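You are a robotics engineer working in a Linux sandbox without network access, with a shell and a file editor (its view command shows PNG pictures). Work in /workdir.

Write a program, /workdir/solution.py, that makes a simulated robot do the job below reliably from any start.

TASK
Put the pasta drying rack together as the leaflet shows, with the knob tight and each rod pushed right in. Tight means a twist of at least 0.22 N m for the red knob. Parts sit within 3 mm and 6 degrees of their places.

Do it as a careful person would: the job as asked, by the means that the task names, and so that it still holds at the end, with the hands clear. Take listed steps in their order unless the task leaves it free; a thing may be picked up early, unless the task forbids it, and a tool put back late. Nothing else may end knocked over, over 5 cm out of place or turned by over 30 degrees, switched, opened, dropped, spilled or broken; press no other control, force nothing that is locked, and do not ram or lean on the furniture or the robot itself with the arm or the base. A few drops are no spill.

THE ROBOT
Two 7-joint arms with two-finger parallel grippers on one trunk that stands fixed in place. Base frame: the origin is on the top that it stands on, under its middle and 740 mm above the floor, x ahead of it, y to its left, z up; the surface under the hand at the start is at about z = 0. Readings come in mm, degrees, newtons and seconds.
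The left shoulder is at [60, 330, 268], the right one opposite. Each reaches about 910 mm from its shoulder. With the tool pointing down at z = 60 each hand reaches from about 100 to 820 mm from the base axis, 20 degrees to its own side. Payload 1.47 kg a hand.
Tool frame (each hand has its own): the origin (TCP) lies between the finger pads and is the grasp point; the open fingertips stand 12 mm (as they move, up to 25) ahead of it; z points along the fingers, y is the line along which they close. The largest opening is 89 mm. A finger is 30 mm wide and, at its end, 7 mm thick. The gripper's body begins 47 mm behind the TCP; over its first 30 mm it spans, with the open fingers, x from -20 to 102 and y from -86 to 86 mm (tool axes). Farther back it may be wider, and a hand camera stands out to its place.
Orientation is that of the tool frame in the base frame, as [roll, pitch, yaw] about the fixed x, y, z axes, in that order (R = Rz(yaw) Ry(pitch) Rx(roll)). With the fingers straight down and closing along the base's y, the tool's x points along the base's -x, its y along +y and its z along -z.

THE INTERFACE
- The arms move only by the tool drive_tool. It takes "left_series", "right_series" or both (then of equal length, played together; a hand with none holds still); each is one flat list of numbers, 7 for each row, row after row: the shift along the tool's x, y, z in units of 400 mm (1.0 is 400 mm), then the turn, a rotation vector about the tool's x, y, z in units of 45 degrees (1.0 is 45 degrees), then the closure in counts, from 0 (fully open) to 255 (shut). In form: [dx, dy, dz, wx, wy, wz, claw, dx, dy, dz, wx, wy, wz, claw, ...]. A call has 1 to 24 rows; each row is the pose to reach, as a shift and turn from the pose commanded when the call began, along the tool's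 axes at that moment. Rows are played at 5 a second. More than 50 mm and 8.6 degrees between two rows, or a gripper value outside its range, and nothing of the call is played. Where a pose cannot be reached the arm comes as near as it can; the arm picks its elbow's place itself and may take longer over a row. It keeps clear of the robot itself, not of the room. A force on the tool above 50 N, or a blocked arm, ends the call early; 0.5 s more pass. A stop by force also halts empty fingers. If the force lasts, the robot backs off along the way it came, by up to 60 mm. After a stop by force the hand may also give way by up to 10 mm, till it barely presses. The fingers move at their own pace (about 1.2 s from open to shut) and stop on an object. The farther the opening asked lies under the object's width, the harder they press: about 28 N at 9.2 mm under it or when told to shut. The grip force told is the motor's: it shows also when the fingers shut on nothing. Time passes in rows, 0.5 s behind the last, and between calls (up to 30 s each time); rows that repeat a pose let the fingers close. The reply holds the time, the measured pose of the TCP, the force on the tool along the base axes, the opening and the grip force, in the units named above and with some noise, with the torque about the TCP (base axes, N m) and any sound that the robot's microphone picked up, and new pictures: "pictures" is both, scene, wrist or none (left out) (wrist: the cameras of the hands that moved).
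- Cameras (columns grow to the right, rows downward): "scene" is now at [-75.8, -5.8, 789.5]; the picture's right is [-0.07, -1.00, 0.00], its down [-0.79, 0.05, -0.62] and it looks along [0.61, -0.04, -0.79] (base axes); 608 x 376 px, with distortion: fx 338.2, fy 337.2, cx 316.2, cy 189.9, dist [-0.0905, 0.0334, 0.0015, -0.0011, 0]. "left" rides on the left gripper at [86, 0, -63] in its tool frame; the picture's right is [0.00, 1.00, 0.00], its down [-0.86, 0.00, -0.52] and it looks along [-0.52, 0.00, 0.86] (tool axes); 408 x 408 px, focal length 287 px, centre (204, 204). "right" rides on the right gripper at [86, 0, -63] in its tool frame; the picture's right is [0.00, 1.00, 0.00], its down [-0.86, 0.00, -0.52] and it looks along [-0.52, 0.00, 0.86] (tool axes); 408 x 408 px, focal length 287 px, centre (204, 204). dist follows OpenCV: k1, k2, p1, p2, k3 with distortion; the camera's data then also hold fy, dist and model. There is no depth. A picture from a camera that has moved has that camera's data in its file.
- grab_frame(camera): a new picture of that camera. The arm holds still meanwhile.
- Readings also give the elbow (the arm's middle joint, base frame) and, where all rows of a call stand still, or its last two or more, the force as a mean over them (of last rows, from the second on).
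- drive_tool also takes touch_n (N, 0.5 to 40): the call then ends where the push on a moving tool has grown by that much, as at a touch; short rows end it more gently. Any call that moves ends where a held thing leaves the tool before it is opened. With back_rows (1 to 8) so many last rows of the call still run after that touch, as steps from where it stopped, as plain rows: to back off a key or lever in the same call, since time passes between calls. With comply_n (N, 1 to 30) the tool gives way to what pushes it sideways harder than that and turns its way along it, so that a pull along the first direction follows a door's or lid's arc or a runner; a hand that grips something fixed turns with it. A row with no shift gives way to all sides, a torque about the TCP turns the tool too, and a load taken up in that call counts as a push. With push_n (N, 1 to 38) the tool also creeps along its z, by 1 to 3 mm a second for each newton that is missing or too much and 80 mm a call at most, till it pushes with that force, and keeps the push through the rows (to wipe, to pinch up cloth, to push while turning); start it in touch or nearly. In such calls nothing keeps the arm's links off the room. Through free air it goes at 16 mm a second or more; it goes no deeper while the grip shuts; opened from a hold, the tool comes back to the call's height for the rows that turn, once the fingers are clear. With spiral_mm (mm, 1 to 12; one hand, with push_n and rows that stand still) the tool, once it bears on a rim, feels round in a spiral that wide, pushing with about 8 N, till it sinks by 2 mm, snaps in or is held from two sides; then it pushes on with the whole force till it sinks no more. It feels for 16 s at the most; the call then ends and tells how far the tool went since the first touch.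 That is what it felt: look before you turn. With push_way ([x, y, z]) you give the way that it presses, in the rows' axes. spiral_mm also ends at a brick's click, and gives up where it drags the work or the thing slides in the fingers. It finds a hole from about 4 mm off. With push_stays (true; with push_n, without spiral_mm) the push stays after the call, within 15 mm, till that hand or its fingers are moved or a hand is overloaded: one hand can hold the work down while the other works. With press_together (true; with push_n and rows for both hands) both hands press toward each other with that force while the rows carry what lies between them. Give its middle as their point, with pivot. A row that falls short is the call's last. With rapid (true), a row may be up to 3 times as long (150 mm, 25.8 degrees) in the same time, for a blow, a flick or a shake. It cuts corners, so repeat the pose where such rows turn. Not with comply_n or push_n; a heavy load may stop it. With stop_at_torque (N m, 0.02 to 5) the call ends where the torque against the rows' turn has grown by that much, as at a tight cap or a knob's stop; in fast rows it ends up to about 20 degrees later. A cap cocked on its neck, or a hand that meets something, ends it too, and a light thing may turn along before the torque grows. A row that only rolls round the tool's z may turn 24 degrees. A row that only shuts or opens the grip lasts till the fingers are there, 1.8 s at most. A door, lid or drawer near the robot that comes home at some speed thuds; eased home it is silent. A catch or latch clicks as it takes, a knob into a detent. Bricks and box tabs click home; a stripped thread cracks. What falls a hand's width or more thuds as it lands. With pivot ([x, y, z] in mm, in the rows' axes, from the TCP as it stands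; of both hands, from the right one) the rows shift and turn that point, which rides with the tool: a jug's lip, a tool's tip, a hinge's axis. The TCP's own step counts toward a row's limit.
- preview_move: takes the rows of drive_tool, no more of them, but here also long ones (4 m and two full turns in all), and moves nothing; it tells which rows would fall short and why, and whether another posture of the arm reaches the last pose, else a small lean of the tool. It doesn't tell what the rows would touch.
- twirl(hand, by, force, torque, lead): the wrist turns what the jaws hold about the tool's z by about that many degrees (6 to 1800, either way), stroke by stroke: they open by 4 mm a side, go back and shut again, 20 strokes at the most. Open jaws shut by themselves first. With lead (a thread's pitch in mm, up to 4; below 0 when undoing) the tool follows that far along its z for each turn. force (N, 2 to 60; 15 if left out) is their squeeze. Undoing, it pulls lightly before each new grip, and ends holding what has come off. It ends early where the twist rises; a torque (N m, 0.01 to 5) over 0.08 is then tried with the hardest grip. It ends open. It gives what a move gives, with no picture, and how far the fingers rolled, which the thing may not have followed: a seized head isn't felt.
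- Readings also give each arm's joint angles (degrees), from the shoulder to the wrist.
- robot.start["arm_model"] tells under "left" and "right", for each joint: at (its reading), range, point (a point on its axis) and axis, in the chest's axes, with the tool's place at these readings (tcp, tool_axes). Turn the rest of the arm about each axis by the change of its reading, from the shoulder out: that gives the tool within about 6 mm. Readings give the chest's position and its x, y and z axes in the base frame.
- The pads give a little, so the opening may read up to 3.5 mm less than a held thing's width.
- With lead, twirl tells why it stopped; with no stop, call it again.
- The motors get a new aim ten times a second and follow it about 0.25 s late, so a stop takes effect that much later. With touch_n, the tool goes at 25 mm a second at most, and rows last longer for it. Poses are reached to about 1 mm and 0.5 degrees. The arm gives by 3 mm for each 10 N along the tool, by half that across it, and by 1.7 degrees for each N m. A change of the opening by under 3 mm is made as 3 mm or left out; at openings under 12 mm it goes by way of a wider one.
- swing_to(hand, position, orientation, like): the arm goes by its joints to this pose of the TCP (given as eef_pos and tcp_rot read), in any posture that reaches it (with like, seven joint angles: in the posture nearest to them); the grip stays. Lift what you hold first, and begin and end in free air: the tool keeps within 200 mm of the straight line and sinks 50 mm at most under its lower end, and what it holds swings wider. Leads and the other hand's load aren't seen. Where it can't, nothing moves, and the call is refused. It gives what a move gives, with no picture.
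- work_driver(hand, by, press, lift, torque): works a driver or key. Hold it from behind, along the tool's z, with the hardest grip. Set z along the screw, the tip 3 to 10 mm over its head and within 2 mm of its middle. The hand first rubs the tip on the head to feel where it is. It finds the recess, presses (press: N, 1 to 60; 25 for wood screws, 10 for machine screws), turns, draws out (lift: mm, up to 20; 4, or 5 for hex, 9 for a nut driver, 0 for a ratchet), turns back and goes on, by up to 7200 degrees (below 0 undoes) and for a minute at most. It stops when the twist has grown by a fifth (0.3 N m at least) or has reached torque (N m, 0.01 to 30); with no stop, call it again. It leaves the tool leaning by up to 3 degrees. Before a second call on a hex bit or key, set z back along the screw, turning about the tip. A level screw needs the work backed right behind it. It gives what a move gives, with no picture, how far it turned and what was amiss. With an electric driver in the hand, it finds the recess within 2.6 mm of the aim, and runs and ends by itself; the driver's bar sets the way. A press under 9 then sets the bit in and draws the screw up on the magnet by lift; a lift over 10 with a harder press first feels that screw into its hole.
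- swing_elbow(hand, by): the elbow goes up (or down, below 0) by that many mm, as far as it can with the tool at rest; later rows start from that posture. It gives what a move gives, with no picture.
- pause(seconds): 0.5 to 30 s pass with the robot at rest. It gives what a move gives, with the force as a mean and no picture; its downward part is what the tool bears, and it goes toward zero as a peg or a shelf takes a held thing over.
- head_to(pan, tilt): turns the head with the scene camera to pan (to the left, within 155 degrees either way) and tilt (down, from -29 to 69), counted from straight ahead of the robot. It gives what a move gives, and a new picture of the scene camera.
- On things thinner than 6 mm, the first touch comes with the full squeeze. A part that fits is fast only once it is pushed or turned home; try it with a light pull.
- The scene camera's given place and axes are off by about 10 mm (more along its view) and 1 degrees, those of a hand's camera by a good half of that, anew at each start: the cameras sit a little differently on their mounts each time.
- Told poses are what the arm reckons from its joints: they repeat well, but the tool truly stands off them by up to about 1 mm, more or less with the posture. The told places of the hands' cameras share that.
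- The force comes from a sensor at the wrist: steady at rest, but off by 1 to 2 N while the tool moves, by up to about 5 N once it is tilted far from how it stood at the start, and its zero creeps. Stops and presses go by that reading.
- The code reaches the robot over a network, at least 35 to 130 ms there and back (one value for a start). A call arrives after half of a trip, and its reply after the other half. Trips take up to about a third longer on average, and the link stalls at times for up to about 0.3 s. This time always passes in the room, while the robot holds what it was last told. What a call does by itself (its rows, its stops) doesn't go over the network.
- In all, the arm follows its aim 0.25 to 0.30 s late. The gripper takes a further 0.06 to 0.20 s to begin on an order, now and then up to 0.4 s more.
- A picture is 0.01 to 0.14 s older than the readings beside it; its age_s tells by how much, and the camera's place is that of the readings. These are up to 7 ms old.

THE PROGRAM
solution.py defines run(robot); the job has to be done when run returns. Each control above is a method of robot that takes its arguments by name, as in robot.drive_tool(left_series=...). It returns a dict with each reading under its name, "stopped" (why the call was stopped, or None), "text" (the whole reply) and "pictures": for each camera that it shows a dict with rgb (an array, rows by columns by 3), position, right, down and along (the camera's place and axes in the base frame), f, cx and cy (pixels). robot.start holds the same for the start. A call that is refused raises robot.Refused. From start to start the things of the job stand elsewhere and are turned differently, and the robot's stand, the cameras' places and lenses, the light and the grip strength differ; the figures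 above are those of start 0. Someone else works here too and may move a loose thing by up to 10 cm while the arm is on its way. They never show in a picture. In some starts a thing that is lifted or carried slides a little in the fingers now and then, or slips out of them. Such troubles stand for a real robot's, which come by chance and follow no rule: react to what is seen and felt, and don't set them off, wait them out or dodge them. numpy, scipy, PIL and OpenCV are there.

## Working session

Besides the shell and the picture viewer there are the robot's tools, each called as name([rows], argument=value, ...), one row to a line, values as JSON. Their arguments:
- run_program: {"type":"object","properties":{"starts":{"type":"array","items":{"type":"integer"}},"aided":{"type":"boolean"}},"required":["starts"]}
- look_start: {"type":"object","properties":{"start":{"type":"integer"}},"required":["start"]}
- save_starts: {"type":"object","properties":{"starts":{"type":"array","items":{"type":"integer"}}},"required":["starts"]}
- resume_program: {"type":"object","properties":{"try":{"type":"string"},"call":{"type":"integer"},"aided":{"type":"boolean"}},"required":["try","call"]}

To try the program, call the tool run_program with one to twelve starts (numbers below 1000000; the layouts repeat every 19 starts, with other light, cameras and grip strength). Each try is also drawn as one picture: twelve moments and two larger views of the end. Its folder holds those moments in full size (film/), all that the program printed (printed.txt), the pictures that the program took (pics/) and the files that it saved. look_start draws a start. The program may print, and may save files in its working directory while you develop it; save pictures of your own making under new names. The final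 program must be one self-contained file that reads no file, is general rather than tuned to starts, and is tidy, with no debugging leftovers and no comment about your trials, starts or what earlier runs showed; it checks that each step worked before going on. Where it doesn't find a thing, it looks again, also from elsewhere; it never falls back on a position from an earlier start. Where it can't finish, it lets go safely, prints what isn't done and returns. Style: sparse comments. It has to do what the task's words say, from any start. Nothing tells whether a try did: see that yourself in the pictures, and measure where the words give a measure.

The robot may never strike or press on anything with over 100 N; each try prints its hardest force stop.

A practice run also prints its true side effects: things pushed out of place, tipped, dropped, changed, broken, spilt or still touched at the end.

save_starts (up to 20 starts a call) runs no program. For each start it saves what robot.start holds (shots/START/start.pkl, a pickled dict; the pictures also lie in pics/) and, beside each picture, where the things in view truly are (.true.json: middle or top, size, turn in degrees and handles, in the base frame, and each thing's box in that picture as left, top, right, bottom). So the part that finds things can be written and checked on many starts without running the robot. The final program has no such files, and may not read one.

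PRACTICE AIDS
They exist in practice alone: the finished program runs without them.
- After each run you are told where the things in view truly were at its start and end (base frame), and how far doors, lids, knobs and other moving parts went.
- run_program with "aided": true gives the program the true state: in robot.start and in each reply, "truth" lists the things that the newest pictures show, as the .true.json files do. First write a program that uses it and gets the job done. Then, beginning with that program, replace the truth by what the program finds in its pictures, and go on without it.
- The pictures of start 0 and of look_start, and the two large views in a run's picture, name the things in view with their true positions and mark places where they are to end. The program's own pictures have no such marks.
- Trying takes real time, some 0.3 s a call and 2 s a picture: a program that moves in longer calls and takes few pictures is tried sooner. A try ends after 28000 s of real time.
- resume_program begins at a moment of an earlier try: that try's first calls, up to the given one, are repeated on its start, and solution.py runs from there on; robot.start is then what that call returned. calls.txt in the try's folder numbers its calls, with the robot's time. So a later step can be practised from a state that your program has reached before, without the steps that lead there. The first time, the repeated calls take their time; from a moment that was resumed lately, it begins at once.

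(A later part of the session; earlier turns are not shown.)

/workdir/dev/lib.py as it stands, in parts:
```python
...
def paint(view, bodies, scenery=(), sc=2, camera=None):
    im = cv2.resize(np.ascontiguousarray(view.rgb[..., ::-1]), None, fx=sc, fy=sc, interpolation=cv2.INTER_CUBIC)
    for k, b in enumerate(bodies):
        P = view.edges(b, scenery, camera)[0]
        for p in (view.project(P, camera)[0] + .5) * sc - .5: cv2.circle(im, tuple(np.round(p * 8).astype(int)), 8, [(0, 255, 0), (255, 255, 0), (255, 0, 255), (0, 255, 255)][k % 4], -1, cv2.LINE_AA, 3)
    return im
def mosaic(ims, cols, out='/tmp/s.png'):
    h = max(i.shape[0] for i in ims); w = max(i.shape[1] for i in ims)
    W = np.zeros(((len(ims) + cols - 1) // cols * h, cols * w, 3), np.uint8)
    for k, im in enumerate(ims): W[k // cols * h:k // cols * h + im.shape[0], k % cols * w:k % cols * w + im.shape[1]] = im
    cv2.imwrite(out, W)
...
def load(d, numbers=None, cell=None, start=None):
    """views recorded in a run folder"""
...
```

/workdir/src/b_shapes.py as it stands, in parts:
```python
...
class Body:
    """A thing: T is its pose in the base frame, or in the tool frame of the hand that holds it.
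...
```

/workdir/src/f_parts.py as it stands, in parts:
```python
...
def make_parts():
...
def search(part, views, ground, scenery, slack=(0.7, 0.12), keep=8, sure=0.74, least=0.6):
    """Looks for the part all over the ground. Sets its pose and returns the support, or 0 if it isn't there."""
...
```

```bash
cd /workdir && for s in 19 20 22 23 24 25 26 27; do echo "=== $s"; grep "MISHAP\|REFUSED\| ! \|dab\|final\|find \|pressed" runs/035_start$s/notes.txt | cut -c1-220 | head -30; tail -1 runs/035_start$s/notes.txt | cut -c1-200;  grep "^\[.*== " runs/035_start$s/notes.txt | tail -1; done
```

```text
=== 19
[102 v34]   dab [0.85 0.61 2.4 ] [-0.4  0.2  0.3]
[109 v34]   dab [ 1.2  -0.12  2.28] [-0.4  0.3  0.2]
[214 v62] REFUSED swing_to it found no way there; nothing moved
[280 v82]    ! twirl stopped: the twist at the wrist rose to the torque asked for
[336 v97] REFUSED swing_to it found no way there; nothing moved
[337 v97] REFUSED swing_to it found no way there; nothing moved
[337 v97] MISHAP Failed('the left arm finds no way') | None | follow < team_up < insert < fit_rod < build
[342 v99] REFUSED swing_to it found no way there; nothing moved
[343 v99] REFUSED swing_to it found no way there; nothing moved
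[344 v99] REFUSED swing_to it found no way there; nothing moved
[344 v99] MISHAP Failed('the left arm finds no way') | None | follow < team_up < insert < fit_rod < build
[349 v101] REFUSED swing_to it found no way there; nothing moved
[350 v101] REFUSED swing_to it found no way there; nothing moved
[351 v101] REFUSED swing_to it found no way there; nothing moved
[351 v101] MISHAP Failed('the left arm finds no way') | None | follow < team_up < insert < fit_rod < build
[356 v103] REFUSED swing_to it found no way there; nothing moved
[571 v167] MISHAP Failed('the rod 7 is not where it should be') | None | insert < fit_rod < build
[621 v182]  final [ 0.52  0.88  1.81 -0.09  2.01  3.09  1.12  1.05]
[630 v182]  pressed True span 360.2 [array([ 0.3,  0.3, -0.9]), array([-0.3, -1.2,  0.6])]
[639 v184]  final [0.4  1.05 1.41 0.02 0.84 1.93 0.86 0.85]
[639 v184]  final [0.4  1.05 1.41 0.02 0.84 1.93 0.86 0.85]
[615 v180] == 18 making sure that all rods are right in t=1252 real=2858 cpu=285 rss=254
=== 20
[77 v27] MISHAP Failed('the arched foot is not where it should be') | None | line_up < lower_on < fit_part < build
[85 v31] find arched foot at [ 387.7  -279.46    0.  ] 0.87 [ 387.3  -186.87    9.91] [ 0. -0.  1.]
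[306 v93]    ! twirl stopped: the twist at the wrist rose to the torque asked for
[359 v108] REFUSED swing_to it found no way there; nothing moved
[586 v174]    ! swing_to heard: thud
[601 v178] MISHAP Failed('the rack is not where it was') | None | measure < insert < fit_rod < build
[610 v182] find notched foot at [479.76  31.91   0.  ] 0.68 [479.42  22.65   0.29] [-0.  0.  1.]
[650 v195] MISHAP Failed('the rod 5 is not where it should be') | None | see_rods < inspect < build
[658 v199] find rod 5 at [477.79 124.36   0.  ] 0.85 [436.4  155.39  15.07] [-0.29  0.96  0.06]
[702 v212]  final [3.17 0.81 1.05 0.93 2.25 2.8  3.95 0.75]
[709 v212]  pressed True span 359.7 [array([0.1, 0.6, 0.7]), array([-0.5, -0.7, -0.3])]
[717 v214]  final [0.73 0.82 0.55 0.7  1.49 3.15 3.52 0.09]
[724 v214]  pressed True span 359.0 [array([-0.5, -0.2,  0. ]), array([-0.2, -0.3, -0.3])]
[732 v216]  final [0.47 1.03 1.   0.12 1.64 3.44 0.51 0.7 ]
[732 v216]  final [0.47 1.03 1.   0.12 1.64 3.44 0.51 0.7 ]
[698 v210] == 18 making sure that all rods are right in t=1420 real=3071 cpu=321 rss=255
=== 22
[85 v28] REFUSED swing_to it found no way there; nothing moved
[86 v28] REFUSED swing_to it found no way there; nothing moved
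[167 v50] MISHAP Failed('the collar is not where it should be') | None | lower_on < fit_part < build
[180 v54] find collar at [484.32  34.5    0.  ] 0.00
[185 v56] find collar at [ 609.7  -137.09   -0.12] 0.00
[190 v58] find collar at [591.38 162.35  -0.09] 0.00
[195 v60] find collar at [ 626.19 -406.59   -0.15] 0.00
[199 v62] find collar at [574.89 431.85  -0.06] 0.00
[203 v64] find collar at [ 410.07 -149.3    -0.14] 0.00
[207 v66] find collar at [391.75 150.14  -0.11] 0.00
[212 v68] find collar at [ 426.56 -418.8    -0.18] 0.00
[216 v70] find collar at [375.26 419.63  -0.08] 0.00
[219 v71] MISHAP Failed('the collar is not where it should be') | None | take < lower_on < fit_part < build
[319 v98] MISHAP Failed('the knob is not where it should be') | None | take < lower_on < fit_part < build
[327 v102] find knob at [ 658.42 -197.66    0.  ] 0.86 [ 633.73 -121.27    9.44] [ 0.01 -0.01  1.  ]
[376 v114]    ! twirl stopped: the twist at the wrist rose to the torque asked for
[700 v206]  final [ 0.91 -0.55  2.    1.01  1.03  0.55  1.17  0.81]
[700 v206]  final [ 0.91 -0.55  2.    1.01  1.03  0.55  1.17  0.81]
[696 v204] == 18 making sure that all rods are right in t=1425 real=2982 cpu=320 rss=273
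=== 23
[38 v15] MISHAP Failed('the notched foot is not where it should be') | None | take < set_foot < build
[43 v17] find notched foot at [519.09 -66.69   0.  ] 0.87 [586.85 -66.61   0.19] [-0.  0.  1.]
[198 v57] REFUSED swing_to it found no way there; nothing moved
[234 v65] REFUSED swing_to it found no way there; nothing moved
[235 v65] REFUSED swing_to it found no way there; nothing moved
[304 v83]    ! twirl stopped: the twist at the wrist rose to the torque asked for
[356 v98] REFUSED swing_to it found no way there; nothing moved
[512 v142] REFUSED swing_to it found no way there; nothing moved
[512 v142] MISHAP Failed('the left arm finds no way') | None | follow < team_up < insert < fit_rod < build
[519 v144] REFUSED swing_to it found no way there; nothing moved
[520 v144] REFUSED swing_to it found no way there; nothing moved
[642 v181]  final [ 1.64  0.94 -2.66  1.96  1.62  1.27  1.02  1.25]
[642 v181]  final [ 1.64  0.94 -2.66  1.96  1.62  1.27  1.02  1.25]
[636 v179] == 18 making sure that all rods are right in t=1328 real=2917 cpu=291 rss=274
=== 24
[279 v80]    ! twirl stopped: the twist at the wrist rose to the torque asked for
[446 v126] MISHAP Failed('the rod 4 is not where it should be') | None | insert < fit_rod < build
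[618 v174]  final [ 1.19 -1.09  1.37  3.81  0.93  1.33  1.03  1.14]
[625 v174]  pressed True span 361.3 [array([-1.1,  0.3,  0.6]), array([ 0.6, -0.3,  0.2])]
[633 v176]  final [ 0.86 -1.54  1.01  2.4   0.34  1.31  1.2   0.39]
[633 v176]  final [ 0.86 -1.54  1.01  2.4   0.34  1.31  1.2   0.39]
[613 v172] == 18 making sure that all rods are right in t=1252 real=2781 cpu=243 rss=247
=== 25
[253 v76]   dab [-0.    0.7  -0.43] [-0.3  0.3  0.4]
[284 v82]    ! twirl stopped: the twist at the wrist rose to the torque asked for
[438 v128]   dab [-2.45  3.7   0.14] [-0.4 -0.4 -0.3]
[442 v128]   dab [-5.79  4.28 -0.09] [-0.6 -0.6 -0.4]
[449 v128]   dab [-7.03  6.56 -1.94] [-0.2 -0.2 -0.5]
[457 v130] MISHAP Failed('the rack is not where it was') | None | measure < insert < fit_rod < build
[472 v134] find notched foot at [479.12  33.42   0.  ] 0.87 [471.51  40.95   0.5 ] [-0. -0.  1.]
[551 v158]   dab [-0.51  1.15  0.6 ] [-0.9 -1.4  0.2]
[554 v158]   dab [ 0.27  2.66 -0.15] [-0.6 -0.4 -0.1]
[557 v158]   dab [-1.61  4.25 -0.77] [-0.8 -0.9 -0.4]
[563 v158]   dab [0.68 7.77 2.61] [-0.5 -1.  -0.4]
[566 v158]   dab [-1.23  9.15 -1.59] [-0.1 -1.3 -0.3]
[575 v158]    ! drive_tool heard: thud
[578 v160] MISHAP Failed('the rack is not where it was') | None | measure < insert < fit_rod < build
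[673 v186] MISHAP Failed('the rod 6 is not where it should be') | None | see_rods < inspect < build
[681 v190] find rod 6 at [469.54 -60.63   0.  ] 0.73 [624.73 -48.69   5.45] [ 0.02  1.   -0.  ]
[681 v190] MISHAP Failed('the rod 6 cannot be reached') | None | take < insert < fit_rod < build
[685 v192] MISHAP Failed('the rod 6 cannot be reached') | None | take < insert < fit_rod < build
[689 v194] MISHAP Failed('the rod 6 cannot be reached') | None | take < insert < fit_rod < build
[697 v196] MISHAP Failed('the rod 6 cannot be reached') | None | take < insert < fit_rod < build
[701 v198] MISHAP Failed('the rod 6 cannot be reached') | None | take < insert < fit_rod < build
[706 v200] MISHAP Failed('the rod 6 cannot be reached') | None | take < insert < fit_rod < build
[706 v200] MISHAP Failed('the rod 6 cannot be reached') | None | take < insert < fit_rod < build
[701 v198] == 17 putting in rod 6 t=1368 real=3093 cpu=295 rss=253
=== 26
[71 v24]   dab [-0.28  0.25  0.5 ] [ 0.1  0.5 -0.2]
[78 v24]   dab [1.25 0.09 0.48] [-0.3 -0.1  0.4]
[82 v24]   dab [0.62 0.55 0.3 ] [-0.1 -0.4  0.3]
[89 v24]   dab [ 0.25 -0.51  0.38] [ 0.1 -0.1  0.3]
[94 v24]   dab [-0.72 -0.38  0.43] [-0.8 -0.4  1.1]
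[99 v24]   dab [0.07 1.61 0.3 ] [ 0.1 -0.2 -0.3]
[103 v24]   dab [-0.97  0.87  0.03] [-0.1  0.1  0.3]
[116 v28]   dab [-0.09  0.6   0.82] [-0.1 -0.1  0.2]
[119 v28]   dab [0.59 0.28 0.7 ] [-0.5 -0.2  0.2]
[124 v28]   dab [ 0.04 -0.1   0.68] [ 0.3  0.2 -0.1]
[126 v28]   dab [0.01 0.03 0.78] [-0.3  0.2  0.3]
[133 v28]   dab [-0.98 -0.38  0.94] [ 0.2  0.4 -1.5]
[137 v28]   dab [ 0.65 -0.78  0.5 ] [0.  0.5 0.2]
[141 v28]   dab [ 0.45 -0.91  0.54] [-0.5 -0.1  0.1]
[143 v28] MISHAP Failed('the arched foot does not go on') | None | lower_on < fit_part < build
[158 v34]   dab [-0.28  0.08  0.38] [ 0.   0.1 -0.1]
[161 v34]   dab [ 0.49 -0.06  0.3 ] [-0.4 -0.1  0.1]
[168 v34]   dab [-0.21 -0.59  0.48] [ 0.1  0.1 -1.6]
[175 v34]   dab [0.09 1.58 0.56] [ 0.4  0.3 -0.3]
[182 v34]   dab [-0.37  0.81  0.24] [0.5 0.2 0.3]
[189 v34]   dab [1.17 0.83 0.18] [-0.2 -0.4  0.3]
[195 v34]   dab [-0.71 -0.12  0.02] [-0.2  0.   0.2]
[205 v38]   dab [0.49 0.35 0.93] [ 0.2  0.2 -0.2]
[212 v38]   dab [-0.04  0.58  0.4 ] [ 0.3 -0.2  0.5]
[218 v38]   dab [-0.2  -0.32  0.66] [0.  0.3 0.4]
[221 v38]   dab [ 1.2  -0.02  0.86] [-0.1 -0.4  0.3]
[228 v38]   dab [-0.44  0.25  0.78] [0.  0.4 0. ]
[235 v38]   dab [ 0.69 -1.02  0.55] [-0.2 -0.2  0.4]
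[240 v38]   dab [-0.87 -0.66  0.55] [-0.1  0.1  0.3]
[242 v38] MISHAP Failed('the arched foot does not go on') | None | lower_on < fit_part < build
[709 v89]  put down [-0.08 -0.29 -3.62 -0.92  0.24  0.2 ]
[611 v78] == 2 fitting the arched foot t=740 real=1421 cpu=97 rss=250
=== 27
[106 v34] MISHAP Failed('the post is not where it should be') | None | fit_part < build
[275 v80]    ! twirl stopped: the twist at the wrist rose to the torque asked for
[374 v106] REFUSED swing_to it found no way there; nothing moved
[375 v106] REFUSED swing_to it found no way there; nothing moved
[533 v150] REFUSED swing_to it found no way there; nothing moved
[535 v150] REFUSED swing_to it found no way there; nothing moved
[609 v172]  final [1.65 1.49 1.53 0.8  0.67 1.18 1.3  0.69]
[609 v172]  final [1.65 1.49 1.53 0.8  0.67 1.18 1.3  0.69]
[603 v170] == 18 making sure that all rods are right in t=1224 real=2775 cpu=243 rss=248
```

```bash
cd /workdir && head -60 runs/035_start26/notes.txt | cut -c1-260; cat dev/lib.py
```

```text
[0 v0] == 0 finding the parts t=0 real=0 cpu=0 rss=86
[1 v1] leaflet 0.84 [323.5   37.52  -0.15]
[27 v11] calibration [np.float64(0.84), np.float64(0.83), np.float64(0.84), np.float64(0.8), np.float64(0.81), np.float64(0.84)]
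[31 v13] slots [np.float64(0.54), np.float64(0.82), np.float64(0.8), np.float64(0.78), np.float64(0.8), np.float64(0.8), np.float64(0.78), np.float64(0.83), np.float64(0.81), np.float64(0.37)]
[31 v13] arched foot 0.87
[31 v13] post 0.79
[31 v13] pale hub 0.81
[31 v13] dark hub 0.89
[31 v13] collar 0.9
[31 v13] washer 0.83
[31 v13] knob 0.9
[33 v14] leaflet close 0.81 [  0.18 -18.85  -0.06   0.02  -0.01  -0.08]
[33 v14] == 1 placing the notched foot t=80 real=157 cpu=33 rss=250
[33 v14] site [483.64  37.04] 45.0 0.22920359894719086
[36 v15] take notched foot: left cost 2.9 w44 tilt 0 seen 0.83 [ 0.54 -0.77 -0.09  0.26  0.08 -0.04]
[41 v16]  width 43.9 in hand 0.77 0.72 [-0.55 -0.2  -0.03  0.12  0.1   0.04]
[43 v17]  width 43.9 in hand 0.75 0.70 [-0.01 -0.07 -0.02  0.05 -0.04 -0.05]
[45 v17]  put down [-0.26 -0.46  0.47  0.03 -0.12  0.15]
[48 v18]  foot 0.81 [483.59  36.23   0.17]
[48 v18] == 2 fitting the arched foot t=106 real=215 cpu=40 rss=250
[51 v19] take arched foot: right cost 3.8 w44 tilt 0 seen 0.89 [-0.19  0.49 -0.13  0.17  0.24  0.06]
[56 v20]  width 43.9 in hand 0.35 0.30 [ 3.14 -0.18 -0.05  0.27  3.27  0.13]
[61 v20]  watch (250, 240, 70, 0) blur 0.27
[63 v22]  width 43.9 in hand 0.33 0.26 [-2.05 -0.34  0.58  0.97 -2.47 -0.05]
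[63 v22]    0.76/147: notc 0.76 arch 0.36 [ 0.14  0.14 -0.23 -0.   -0.01  0.14] [-0.92 -0.02 -0.49  0.06 -0.48  0.14]
[66 v24]    0.80/123: notc 0.80 arch 0.38 [-0.59  0.36 -0.03 -0.01  0.01  0.01] [ 0.06  0.1   0.08 -0.3  -0.02  0.09]
[71 v24]   dab [-0.28  0.25  0.5 ] [ 0.1  0.5 -0.2]
[78 v24]   dab [1.25 0.09 0.48] [-0.3 -0.1  0.4]
[82 v24]   dab [0.62 0.55 0.3 ] [-0.1 -0.4  0.3]
[89 v24]   dab [ 0.25 -0.51  0.38] [ 0.1 -0.1  0.3]
[94 v24]   dab [-0.72 -0.38  0.43] [-0.8 -0.4  1.1]
[99 v24]   dab [0.07 1.61 0.3 ] [ 0.1 -0.2 -0.3]
[103 v24]   dab [-0.97  0.87  0.03] [-0.1  0.1  0.3]
[107 v26]  width 43.9 in hand 0.41 0.38 [ 2.91 -0.02 -0.29  0.48 -0.22  0.04]
[107 v26]    0.78/129: notc 0.78 arch 0.40 [ 0.06  0.88 -0.08  0.01 -0.01  0.02] [-0.1  -0.16 -0.03  0.07  0.01  0.  ]
[110 v28]    0.79/121: notc 0.79 arch 0.42 [-0.47  0.58 -0.09 -0.01  0.01  0.1 ] [-0.16  0.08  0.06 -0.24  0.31 -0.02]
[116 v28]   dab [-0.09  0.6   0.82] [-0.1 -0.1  0.2]
[119 v28]   dab [0.59 0.28 0.7 ] [-0.5 -0.2  0.2]
[124 v28]   dab [ 0.04 -0.1   0.68] [ 0.3  0.2 -0.1]
[126 v28]   dab [0.01 0.03 0.78] [-0.3  0.2  0.3]
[133 v28]   dab [-0.98 -0.38  0.94] [ 0.2  0.4 -1.5]
[137 v28]   dab [ 0.65 -0.78  0.5 ] [0.  0.5 0.2]
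[141 v28]   dab [ 0.45 -0.91  0.54] [-0.5 -0.1  0.1]
[143 v28] MISHAP Failed('the arched foot does not go on') | None | lower_on < fit_part < build
[143 v28] == 2 fitting the arched foot t=219 real=433 cpu=49 rss=250
[147 v30]    0.82/213: notc 0.82 [ 1.36 -0.38  0.03  0.01 -0.01 -0.02]
[151 v30]  watch (250, 240, 70, 0) blur 0.26
[153 v32]  width 43.9 in hand 0.37 0.35 [ 0.19  0.42 -0.41 -0.46 -0.14 -0.03]
[153 v32]    0.75/161: notc 0.75 arch 0.37 [-0.11  0.36  0.06  0.01 -0.    0.11] [-0.54 -0.11  0.29 -0.28 -0.    0.02]
[156 v34]    0.81/122: notc 0.81 arch 0.38 [-0.41  0.23  0.04 -0.01  0.01 -0.12] [ 0.24 -0.23  0.03  0.36  0.08  0.  ]
[158 v34]   dab [-0.28  0.08  0.38] [ 0.   0.1 -0.1]
[161 v34]   dab [ 0.49 -0.06  0.3 ] [-0.4 -0.1  0.1]
[168 v34]   dab [-0.21 -0.59  0.48] [ 0.1  0.1 -1.6]
[175 v34]   dab [0.09 1.58 0.56] [ 0.4  0.3 -0.3]
[182 v34]   dab [-0.37  0.81  0.24] [0.5 0.2 0.3]
[189 v34]   dab [1.17 0.83 0.18] [-0.2 -0.4  0.3]
[195 v34]   dab [-0.71 -0.12  0.02] [-0.2  0.   0.2]
[199 v36]  width 43.9 in hand 0.43 0.39 [-2.18  0.07 -0.14  0.26 -0.12 -0.07]
[199 v36]    0.75/127: notc 0.75 arch 0.44 [ 0.04  1.6   0.14  0.   -0.01  0.12] [-0.32 -0.06  0.04 -0.03  0.03 -0.03]
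[202 v38]    0.79/123: notc 0.79 arch 0.42 [ 0.47 -0.17 -0.14 -0.01  0.01  0.02] [-0.04 -0.22 -0.16  0.39  0.16  0.05]
"""from lib import *  : loads all of src into this namespace, with helpers for offline work"""
import glob, pickle, sys, json, time, os
for _f in sorted(glob.glob('/workdir/src/[a-y]_*.py')):
    exec(compile(open(_f).read(), _f, 'exec'))
np.set_printoptions(precision=2, suppress=True, linewidth=200)
note = print
class FakeRobot:
    class Refused(Exception): pass
    def __init__(s, start): s.start = start
def shot(i): return pickle.load(open(f'/workdir/shots/{i}/start.pkl', 'rb'))
def truth(i):
    seen = {}
    for c in ['scene', 'left', 'right']:
        for t in json.load(open(f'/workdir/shots/{i}/pics/000_{c}.true.json'))['things']: seen[(t['name'], tuple(t['centre']))] = t
    return list(seen.values())
def paint(view, bodies, scenery=(), sc=2, camera=None):
    im = cv2.resize(np.ascontiguousarray(view.rgb[..., ::-1]), None, fx=sc, fy=sc, interpolation=cv2.INTER_CUBIC)
    for k, b in enumerate(bodies):
        P = view.edges(b, scenery, camera)[0]
        for p in (view.project(P, camera)[0] + .5) * sc - .5: cv2.circle(im, tuple(np.round(p * 8).astype(int)), 8, [(0, 255, 0), (255, 255, 0), (255, 0, 255), (0, 255, 255)][k % 4], -1, cv2.LINE_AA, 3)
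    return im
def mosaic(ims, cols, out='/tmp/s.png'):
    h = max(i.shape[0] for i in ims); w = max(i.shape[1] for i in ims)
    W = np.zeros(((len(ims) + cols - 1) // cols * h, cols * w, 3), np.uint8)
    for k, im in enumerate(ims): W[k // cols * h:k // cols * h + im.shape[0], k % cols * w:k % cols * w + im.shape[1]] = im
    cv2.imwrite(out, W)
def rundir(i):
    return sorted(d for d in glob.glob(f'/workdir/runs/00[678]_start{i}'))[-1]
def load(d, numbers=None, cell=None, start=None):
    """views recorded in a run folder"""
    out = []
    for f in sorted(glob.glob(d + '/v*.pkl')):
        n = int(f[-7:-4])
        if numbers is not None and n not in numbers: continue
        r = pickle.load(open(f, 'rb'))
        if cell is None:
            cell = Cell(FakeRobot(shot(int(d.split('start')[-1].split('_')[0].strip('/')) % 19) if start is None else start))
        cell.state.update(r['state']); cell.mounts.update(r['mounts'])
        v = cell.view(r['picture'], r['hand']); v.rec = r; v.number = n; out.append(v)
    return cell, out
def bgr(v): return np.ascontiguousarray(v.rgb[..., ::-1])
def run_truth(vs):
    seen = {}
    for v in vs:
        for t in v.rec['state'].get('truth', []): seen[(t['name'], tuple(t['centre']))] = t
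    return list(seen.values())
def survey_data(i):
    c,vs=load(rundir(i)); m,T=pickle.load(open(f'/workdir/dev/cache/cal{i}.pkl','rb'))
    c.mounts.update(m)
    for v in vs[1:]: v.camera=v.tools[v.hand]@m[v.hand]
    return c,vs,T
def ortho(v,xs,ys,z):
    P=np.dstack([*np.meshgrid(xs,ys,indexing='ij'),np.full((len(xs),len(ys)),z)])
    uv,ins=v.project(P)
    return cv2.remap(bgr(v),uv.astype(np.float32),None,cv2.INTER_CUBIC)*ins[...,None].astype(np.uint8)
def job_from(path, cls=None, start=None):
    """an offline job from a checkpoint"""
    ns = globals()
    if 'restore' not in ns:
        src = open('/workdir/dev/rec.py').read()
        exec(src[src.index('_PROPS ='):src.index('class _Enough')], ns); ns['_calls'] = [0]
    d = pickle.load(open(path, 'rb'))
    n = int(path.split('start')[-1].split('/')[0].split('_')[0]) % 19
    return restore(cls or Builder, FakeRobot({**shot(n), **d['state']}), d)
```

```bash
cd /workdir && cat > dev/show.py <<'E'
"""show.py run cols n1 n2 ... : recorded views with the believed bodies painted on"""
from lib import *
d = sys.argv[1]; d = d if d.startswith('/') else glob.glob(f'/workdir/runs/{d}')[0]
cols = int(sys.argv[2]); ns = [int(a) for a in sys.argv[3:]]
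cell, vs = load(d, ns)
parts = {p.name: p for p in make_parts()}
ims = []
for v in sorted(vs, key=lambda v: ns.index(v.number)):
    bs = []
    for name, T, hand in v.rec['bodies']:
        if name in parts:
            b = Body(name, parts[name].shape, T); b.hand = hand; bs.append(b)
    im = paint(v, bs if not os.environ.get('RAW') else [], bs, sc=float(os.environ.get('SC', 1.5)))
    cv2.putText(im, f'v{v.number} {v.hand}', (5, 18), 0, 0.6, (0, 0, 255), 2); ims.append(im)
    if os.environ.get('TR'):
        for t in v.rec['state'].get('truth', []):
            if os.environ['TR'] in t['name']: print(v.number, t['name'], t['centre'], t.get('turn'), {k: x for k, x in t.items() if k not in ('name', 'centre', 'turn', 'box', 'size')})
mosaic(ims, cols)
E
cd dev && TR=arched python3 show.py 035_start26 3 18 19 20 21 22 23
```

```text
18 arched foot [389.0, -284.0, 22.0] None {'yaw': 91.0, 'tilt': 0, 'foot_top_z': [10.0, 34.0]}
19 arched foot [389.0, -336.0, 62.0] None {'yaw': 90.0, 'tilt': 0, 'foot_top_z': [50.0, 75.0]}
20 arched foot [519.0, 70.0, 61.0] None {'yaw': -135.0, 'tilt': 3, 'foot_top_z': [43.0, 79.0]}
21 arched foot [519.0, 70.0, 61.0] None {'yaw': -135.0, 'tilt': 3, 'foot_top_z': [43.0, 79.0]}
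22 arched foot [519.0, 73.0, 30.0] None {'yaw': -134.0, 'tilt': 1, 'foot_top_z': [18.0, 42.0]}
23 arched foot [519.0, 73.0, 30.0] None {'yaw': -134.0, 'tilt': 1, 'foot_top_z': [18.0, 42.0]}
```

View /tmp/s.png

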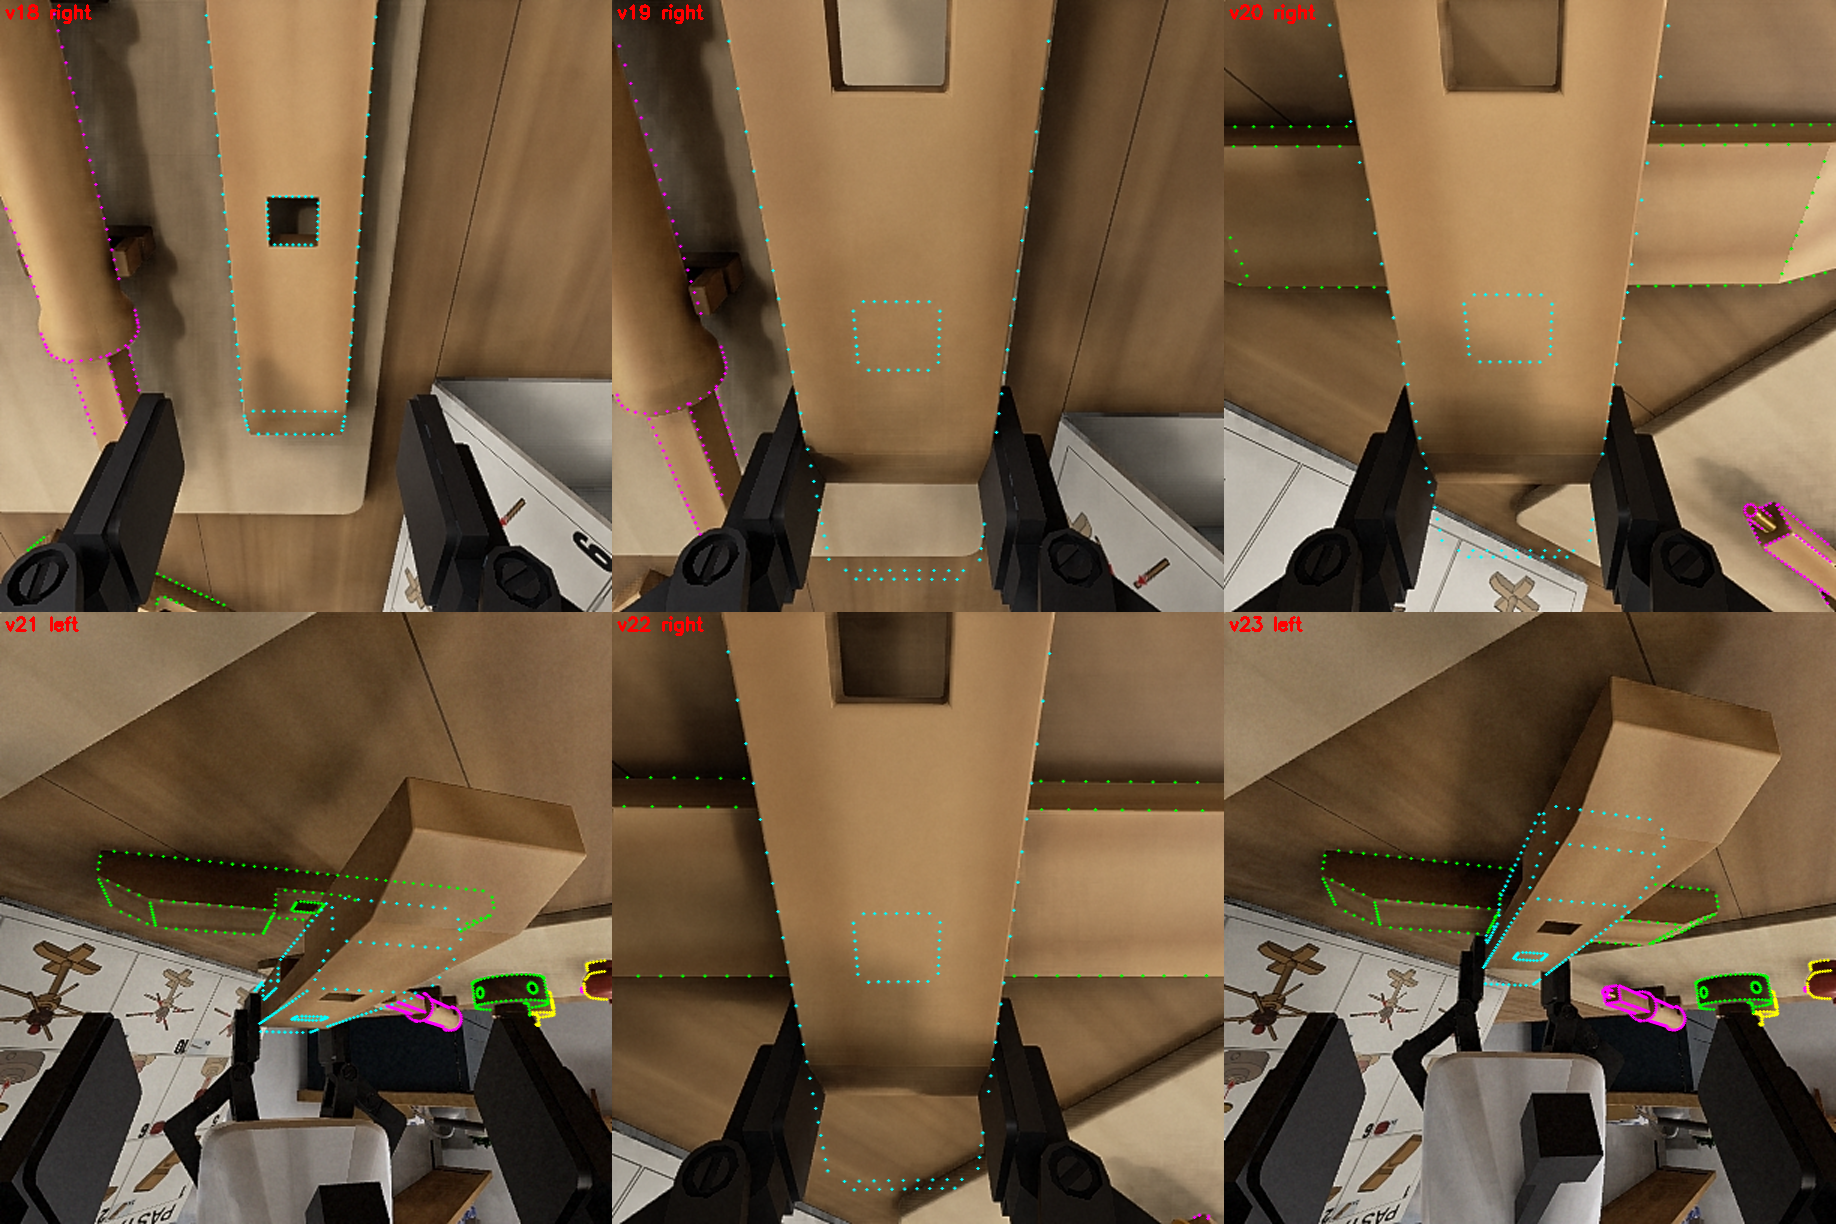

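```bash
cd /workdir && python3 - <<'E'
import glob,re,collections
D=collections.defaultdict(list); L=collections.defaultdict(list); S=collections.defaultdict(list)
for f in sorted(glob.glob('runs/03[45]_start*/notes.txt')):
    name=None; first=False
    for l in open(f):
        m=re.search(r'take ([a-z ]+?)( \d)?: .* seen ([\d.]+)',l)
        if m: name=m[1]; first=True; S[name].append(float(m[3]))
        m=re.search(r'in hand ([\d.-]+) ([\d.-]+)',l)
        if m:
            (D if first else L)[name].append(max(float(m[1]),float(m[2])+.05)); first=False
for k in D:
    print(k); print('  seen ',sorted(S[k])[:14]); print('  first',[round(x,2) for x in sorted(D[k])[:14]]); print('  later',[round(x,2) for x in sorted(L[k])[:14]])
E
```

```text
notched foot
  seen  [0.73, 0.74, 0.79, 0.79, 0.79, 0.79, 0.81, 0.82, 0.82, 0.82, 0.83, 0.84, 0.84]
  first [0.63, 0.64, 0.66, 0.67, 0.69, 0.69, 0.72, 0.72, 0.73, 0.73, 0.74, 0.77]
  later [0.6, 0.62, 0.65, 0.66, 0.67, 0.69, 0.71, 0.72, 0.73, 0.74, 0.75, 0.75]
arched foot
  seen  [0.79, 0.82, 0.82, 0.84, 0.85, 0.85, 0.85, 0.85, 0.86, 0.87, 0.87, 0.88, 0.89]
  first [0.35, 0.45, 0.63, 0.67, 0.68, 0.71, 0.73, 0.73, 0.73, 0.74, 0.76, 0.76, 0.77]
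  later [0.29, 0.33, 0.33, 0.33, 0.35, 0.37, 0.38, 0.4, 0.4, 0.4, 0.41, 0.41, 0.42, 0.42]
post
  seen  [0.64, 0.7, 0.71, 0.72, 0.72, 0.72, 0.73, 0.73, 0.75, 0.76, 0.78]
  first [0.54, 0.61, 0.63, 0.67, 0.68, 0.68, 0.7, 0.7, 0.71, 0.72, 0.75]
  later [0.49, 0.54, 0.57, 0.59, 0.6, 0.6, 0.61, 0.61, 0.64, 0.64, 0.64, 0.65, 0.65, 0.67]
pale hub
  seen  [0.74, 0.79, 0.79, 0.79, 0.8, 0.81, 0.82, 0.82, 0.84, 0.85, 0.86]
  first [0.7, 0.72, 0.72, 0.74, 0.76, 0.77, 0.77, 0.78, 0.78, 0.86]
  later [0.68, 0.7, 0.71, 0.72, 0.72, 0.72, 0.72, 0.73, 0.73, 0.74, 0.76]
collar
  seen  [0.47, 0.76, 0.8, 0.8, 0.81, 0.83, 0.83, 0.84, 0.86, 0.87, 0.88]
  first [0.61, 0.64, 0.65, 0.67, 0.68, 0.7, 0.7, 0.71, 0.79, 0.84]
  later [0.6, 0.62, 0.64, 0.65, 0.65, 0.67, 0.69, 0.71, 0.74, 0.76, 0.78]
dark hub
  seen  [0.79, 0.8, 0.82, 0.82, 0.83, 0.83, 0.83, 0.84, 0.85]
  first [0.7, 0.7, 0.71, 0.71, 0.72, 0.72, 0.75, 0.77, 0.78]
  later [0.67, 0.68, 0.68, 0.69, 0.7, 0.7, 0.72, 0.72, 0.73, 0.74, 0.74, 0.75, 0.75]
washer
  seen  [0.79, 0.8, 0.8, 0.8, 0.82, 0.82, 0.86, 0.87, 0.87]
  first [0.65, 0.68, 0.68, 0.7, 0.7, 0.7, 0.7, 0.71, 0.78]
  later [0.6, 0.61, 0.61, 0.7, 0.72, 0.74, 0.75, 0.76, 0.79]
knob
  seen  [0.09, 0.5, 0.65, 0.67, 0.69, 0.7, 0.7, 0.72, 0.73, 0.73, 0.8]
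  first [0.61, 0.61, 0.62, 0.63, 0.65, 0.65, 0.66, 0.68, 0.68]
  later [0.51, 0.51, 0.54, 0.56, 0.56, 0.57, 0.58, 0.59, 0.6, 0.63, 0.65]
rod
  seen  [0.77, 0.77, 0.78, 0.79, 0.79, 0.79, 0.79, 0.8, 0.8, 0.8, 0.81, 0.81, 0.81, 0.81]
  first [0.55, 0.62, 0.63, 0.63, 0.63, 0.64, 0.64, 0.65, 0.65, 0.65, 0.65, 0.65, 0.66, 0.66]
  later [0.59, 0.59, 0.61, 0.61, 0.61, 0.61, 0.62, 0.62, 0.63, 0.63, 0.63, 0.64, 0.64, 0.65]
```

```bash
cd /workdir && grep -n "" runs/035_start25/notes.txt | sed -n '/== 11 /,/== 14 /p' | cut -c1-300
```

```text
124:[329 v95] == 11 putting in rod 2 t=725 real=1723 cpu=150 rss=253
125:[333 v96] take rod 2: left cost 3.3 w10 tilt 20 seen 0.89 [ 0.16 -1.2   0.29  0.23 -0.    0.09]
126:[338 v97]  width 9.6 in hand 0.72 0.68 [ 0.04 -0.16  0.4   0.07  0.5   0.26]
127:[343 v97]  watch (180, 100, 12, 180) blur 0.25
128:[345 v99]  width 9.6 in hand 0.71 0.65 [-0.16  0.25 -0.23 -0.1  -0.72 -0.36]
129:[345 v99]    0.51/337: notc 0.83 arch 0.76 post 0.60 pale 0.40 dark 0.24 coll 0.00 wash 0.25 knob 0.19 rod  0.68 [ 0.37  0.67 -0.07  0.02 -0.03  0.22] [ 0.18 -0.14  0.42  0.02 -0.35  0.41]
130:[348 v99]  team [ 0.36 -0.81 -0.47] aide [-0.19  0.68 -0.71] -74
131:[349 v100]    0.67/567: notc 0.74 arch 0.80 post 0.52 pale 0.68 dark 0.77 coll 0.44 wash 0.63 knob 0.48 [-0.24 -1.1  -0.55 -0.02  0.43  0.43]
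132:[354 v100]  hold None 33.6 [-0.6 -0.1 -0.2]
133:[356 v102]  width 9.6 in hand 0.70 0.65 [ 0.27 -0.36 -0.56  0.35 -0.15  0.21]
134:[356 v102]    0.57/616: notc 0.80 arch 0.75 post 0.00 pale 0.62 dark 0.53 coll 0.55 wash 0.41 knob 0.32 rod  0.71 [-0.43  0.39 -0.27 -0.01 -0.24  0.04] [-0.04  0.39  0.   -0.33  0.05 -0.21]
135:[359 v104]  width 9.6 in hand 0.72 0.67 [ 0.14 -0.36 -0.34  0.32  0.24  0.17]
136:[359 v104]    0.58/631: notc 0.79 arch 0.75 post 0.44 pale 0.61 dark 0.56 coll 0.56 wash 0.42 knob 0.32 rod  0.74 [-0.29  0.2  -0.06 -0.   -0.07 -0.51] [-0.12  0.28 -0.26 -0.21  0.17 -0.14]
137:[363 v104]  in True [-0.19 -0.96 -0.16] [-1.1 -1.   0.5]
138:[367 v106]    0.68/479: notc 0.84 arch 0.65 post 0.58 pale 0.75 dark 0.75 coll 0.59 wash 0.49 knob 0.43 rod  0.80 [ 1.25  0.32  0.09  0.09 -0.    0.15] [-0.14  0.23 -0.69  0.19 -0.19 -0.03]
139:[369 v106]  sits [ 3.09 -0.19  1.11 -0.24  2.28 -0.07]
140:[369 v106] == 12 putting in rod 3 t=800 real=1900 cpu=166 rss=253
141:[374 v107] take rod 3: left cost 1.4 w10 tilt 0 seen 0.86 [-1.47 -0.32  0.21  0.28 -0.01  0.05]
142:[379 v108]  width 9.6 in hand 0.75 0.70 [ 0.23 -0.63 -0.45  0.42  0.15  0.57]
143:[382 v108]  watch (250, 120, 70, 0) blur 0.30
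144:[384 v110]  width 9.6 in hand 0.68 0.63 [-0.1  -0.22 -0.25  0.16 -0.19  0.13]
145:[384 v110]    0.75/630: notc 0.83 arch 0.80 post 0.85 pale 0.73 dark 0.70 coll 0.59 wash 0.57 knob 0.62 rod  0.63 [-0.18 -0.2   0.67 -0.27  0.   -0.7 ] [ 0.24  0.15 -0.46 -0.11 -0.22 -0.09]
146:[386 v110]  team [-0.34 -0.36 -0.87] aide [ 0.18  0.69 -0.7 ] -105
147:[387 v111]    0.73/778: notc 0.83 arch 0.78 post 0.81 pale 0.74 dark 0.73 coll 0.65 wash 0.71 knob 0.56 [-0.72 -0.6  -0.18  0.25  0.3   0.45]
148:[392 v111]  hold None 33.6 [-0.2  0.  -0.5]
149:[394 v113]  width 9.6 in hand 0.69 0.64 [ 0.2  -0.19  0.01  0.17  0.92  0.07]
150:[394 v113]    0.71/908: notc 0.81 arch 0.79 post 0.85 pale 0.74 dark 0.69 coll 0.69 wash 0.56 knob 0.54 rod  0.68 [-0.43  0.72  0.17 -0.25 -0.31 -0.66] [ 0.24  0.15 -0.1  -0.1  -0.04 -0.12]
151:[397 v115]  width 9.6 in hand 0.67 0.61 [-0.27 -0.08  0.37  0.07 -0.06  0.1 ]
152:[397 v115]    0.71/940: notc 0.82 arch 0.79 post 0.83 pale 0.72 dark 0.69 coll 0.70 wash 0.57 knob 0.55 rod  0.68 [ 0.79 -0.33 -0.12 -0.04  0.08  0.13] [ 0.34  0.06 -0.44 -0.04  0.   -0.1 ]
153:[401 v115]  in True [ 0.35 -0.14  2.05] [-0.8 -0.5 -0.5]
154:[405 v117]    0.74/551: notc 0.85 arch 0.78 post 0.81 pale 0.75 dark 0.73 coll 0.63 wash 0.53 knob 0.51 rod  0.76 [-0.48 -0.58 -0.04  0.15 -0.06  0.43] [-0.69 -0.86 -0.73  0.04 -0.05  0.22]
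155:[407 v117]  sits [ 3.11 -2.89  1.89  1.91  1.98  0.19]
156:[407 v117] == 13 putting in rod 4 t=862 real=2036 cpu=181 rss=253
157:[410 v118] take rod 4: left cost 3.2 w10 tilt 20 seen 0.91 [-0.99  1.26  0.43 -0.4  -0.   -0.15]
158:[415 v119]  width 10.0 in hand 0.71 0.66 [ 0.1   0.58  0.28 -0.62 -0.04  0.07]
159:[420 v119]  watch (180, 80, 12, 180) blur 0.25
160:[422 v121]  width 10.0 in hand 0.69 0.64 [ 0.2   0.33 -0.86 -0.27 -0.48 -0.25]
161:[422 v121]    0.51/359: notc 0.78 arch 0.79 post 0.72 pale 0.36 dark 0.22 coll 0.00 wash 0.29 knob 0.19 rod  0.67 [ 0.59 -0.72  0.    0.32 -0.34 -0.77] [ 0.11  0.22  0.01 -0.19 -0.17 -0.13]
162:[425 v121]  team [-0.32 -0.82 -0.47] aide [ 0.18  0.68 -0.71] -105
163:[426 v122]    0.58/587: notc 0.73 arch 0.79 post 0.63 pale 0.64 dark 0.53 coll 0.41 wash 0.66 knob 0.40 [-0.2   0.57  0.3   0.    0.56  0.77]
164:[428 v122]  hold None 33.6 [-0.5  0.  -0.7]
165:[430 v124]  width 10.0 in hand 0.63 0.59 [-0.14 -0.25  0.09  0.17  0.35  0.18]
166:[430 v124]    0.57/608: notc 0.77 arch 0.77 post 0.72 pale 0.65 dark 0.47 coll 0.54 wash 0.45 knob 0.31 rod  0.65 [ 0.15  0.42 -0.54 -0.15 -0.33  0.81] [ 0.04  0.34 -0.2  -0.29 -0.25 -0.24]
167:[433 v126]    0.58/661: notc 0.78 arch 0.78 post 0.75 pale 0.63 dark 0.48 coll 0.53 wash 0.45 knob 0.37 rod  0.63 [ 0.65  0.09 -0.16  0.    0.15 -0.11] [-0.02  0.07 -0.13 -0.01  0.04 -0.2 ]
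168:[436 v128]    0.66/644: notc 0.78 arch 0.74 post 0.75 pale 0.74 dark 0.65 coll 0.55 wash 0.56 knob 0.44 rod  0.58 [ 0.87 -0.2   0.04 -0.01  0.19 -0.59] [-0.08  0.3   0.15 -0.17 -0.17 -0.35]
169:[438 v128]   dab [-2.45  3.7   0.14] [-0.4 -0.4 -0.3]
170:[442 v128]   dab [-5.79  4.28 -0.09] [-0.6 -0.6 -0.4]
171:[449 v128]   dab [-7.03  6.56 -1.94] [-0.2 -0.2 -0.5]
172:[453 v128]  in False [-0.95 -2.01 -9.59] [ 1.2 -2.2  0. ]
173:[457 v130]    0.27/467: notc 0.53 arch 0.61 post 0.09 pale 0.11 dark 0.14 coll 0.05 wash 0.47 knob 0.24 rod  0.33 [-0.6   1.14  0.28 -0.56 -0.08 -0.43] [-0.05 -0.3  -0.59 -0.4  -0.4  -0.69]
174:[457 v130] MISHAP Failed('the rack is not where it was') | None | measure < insert < fit_rod < build
175:[457 v130] == 13 putting in rod 4 t=946 real=2281 cpu=198 rss=253
176:[466 v132]    0.31/891: notc 0.36 arch 0.43 post 0.47 pale 0.21 dark 0.23 coll 0.30 wash 0.30 knob 0.19 [-1.2  -0.7  -0.51  0.2   0.09  0.72]
177:[472 v134] find notched foot at [479.12  33.42   0.  ] 0.87 [471.51  40.95   0.5 ] [-0. -0.  1.]
178:[476 v136]    0.73/910: notc 0.85 arch 0.83 post 0.75 pale 0.75 dark 0.68 coll 0.63 wash 0.68 knob 0.55 [ 0.34 -1.08  0.32  0.1  -0.2   0.14]
179:[476 v136]  sits [ 3.8   1.26 10.27  1.15  1.84 -0.27]
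180:[476 v136] == 14 putting in rod 5 t=984 real=2328 cpu=202 rss=253
```

```bash
cd /workdir/dev && SC=1.5 python3 show.py 035_start25 3 119 120 121 126 127 128
```

```text
(no output)
```

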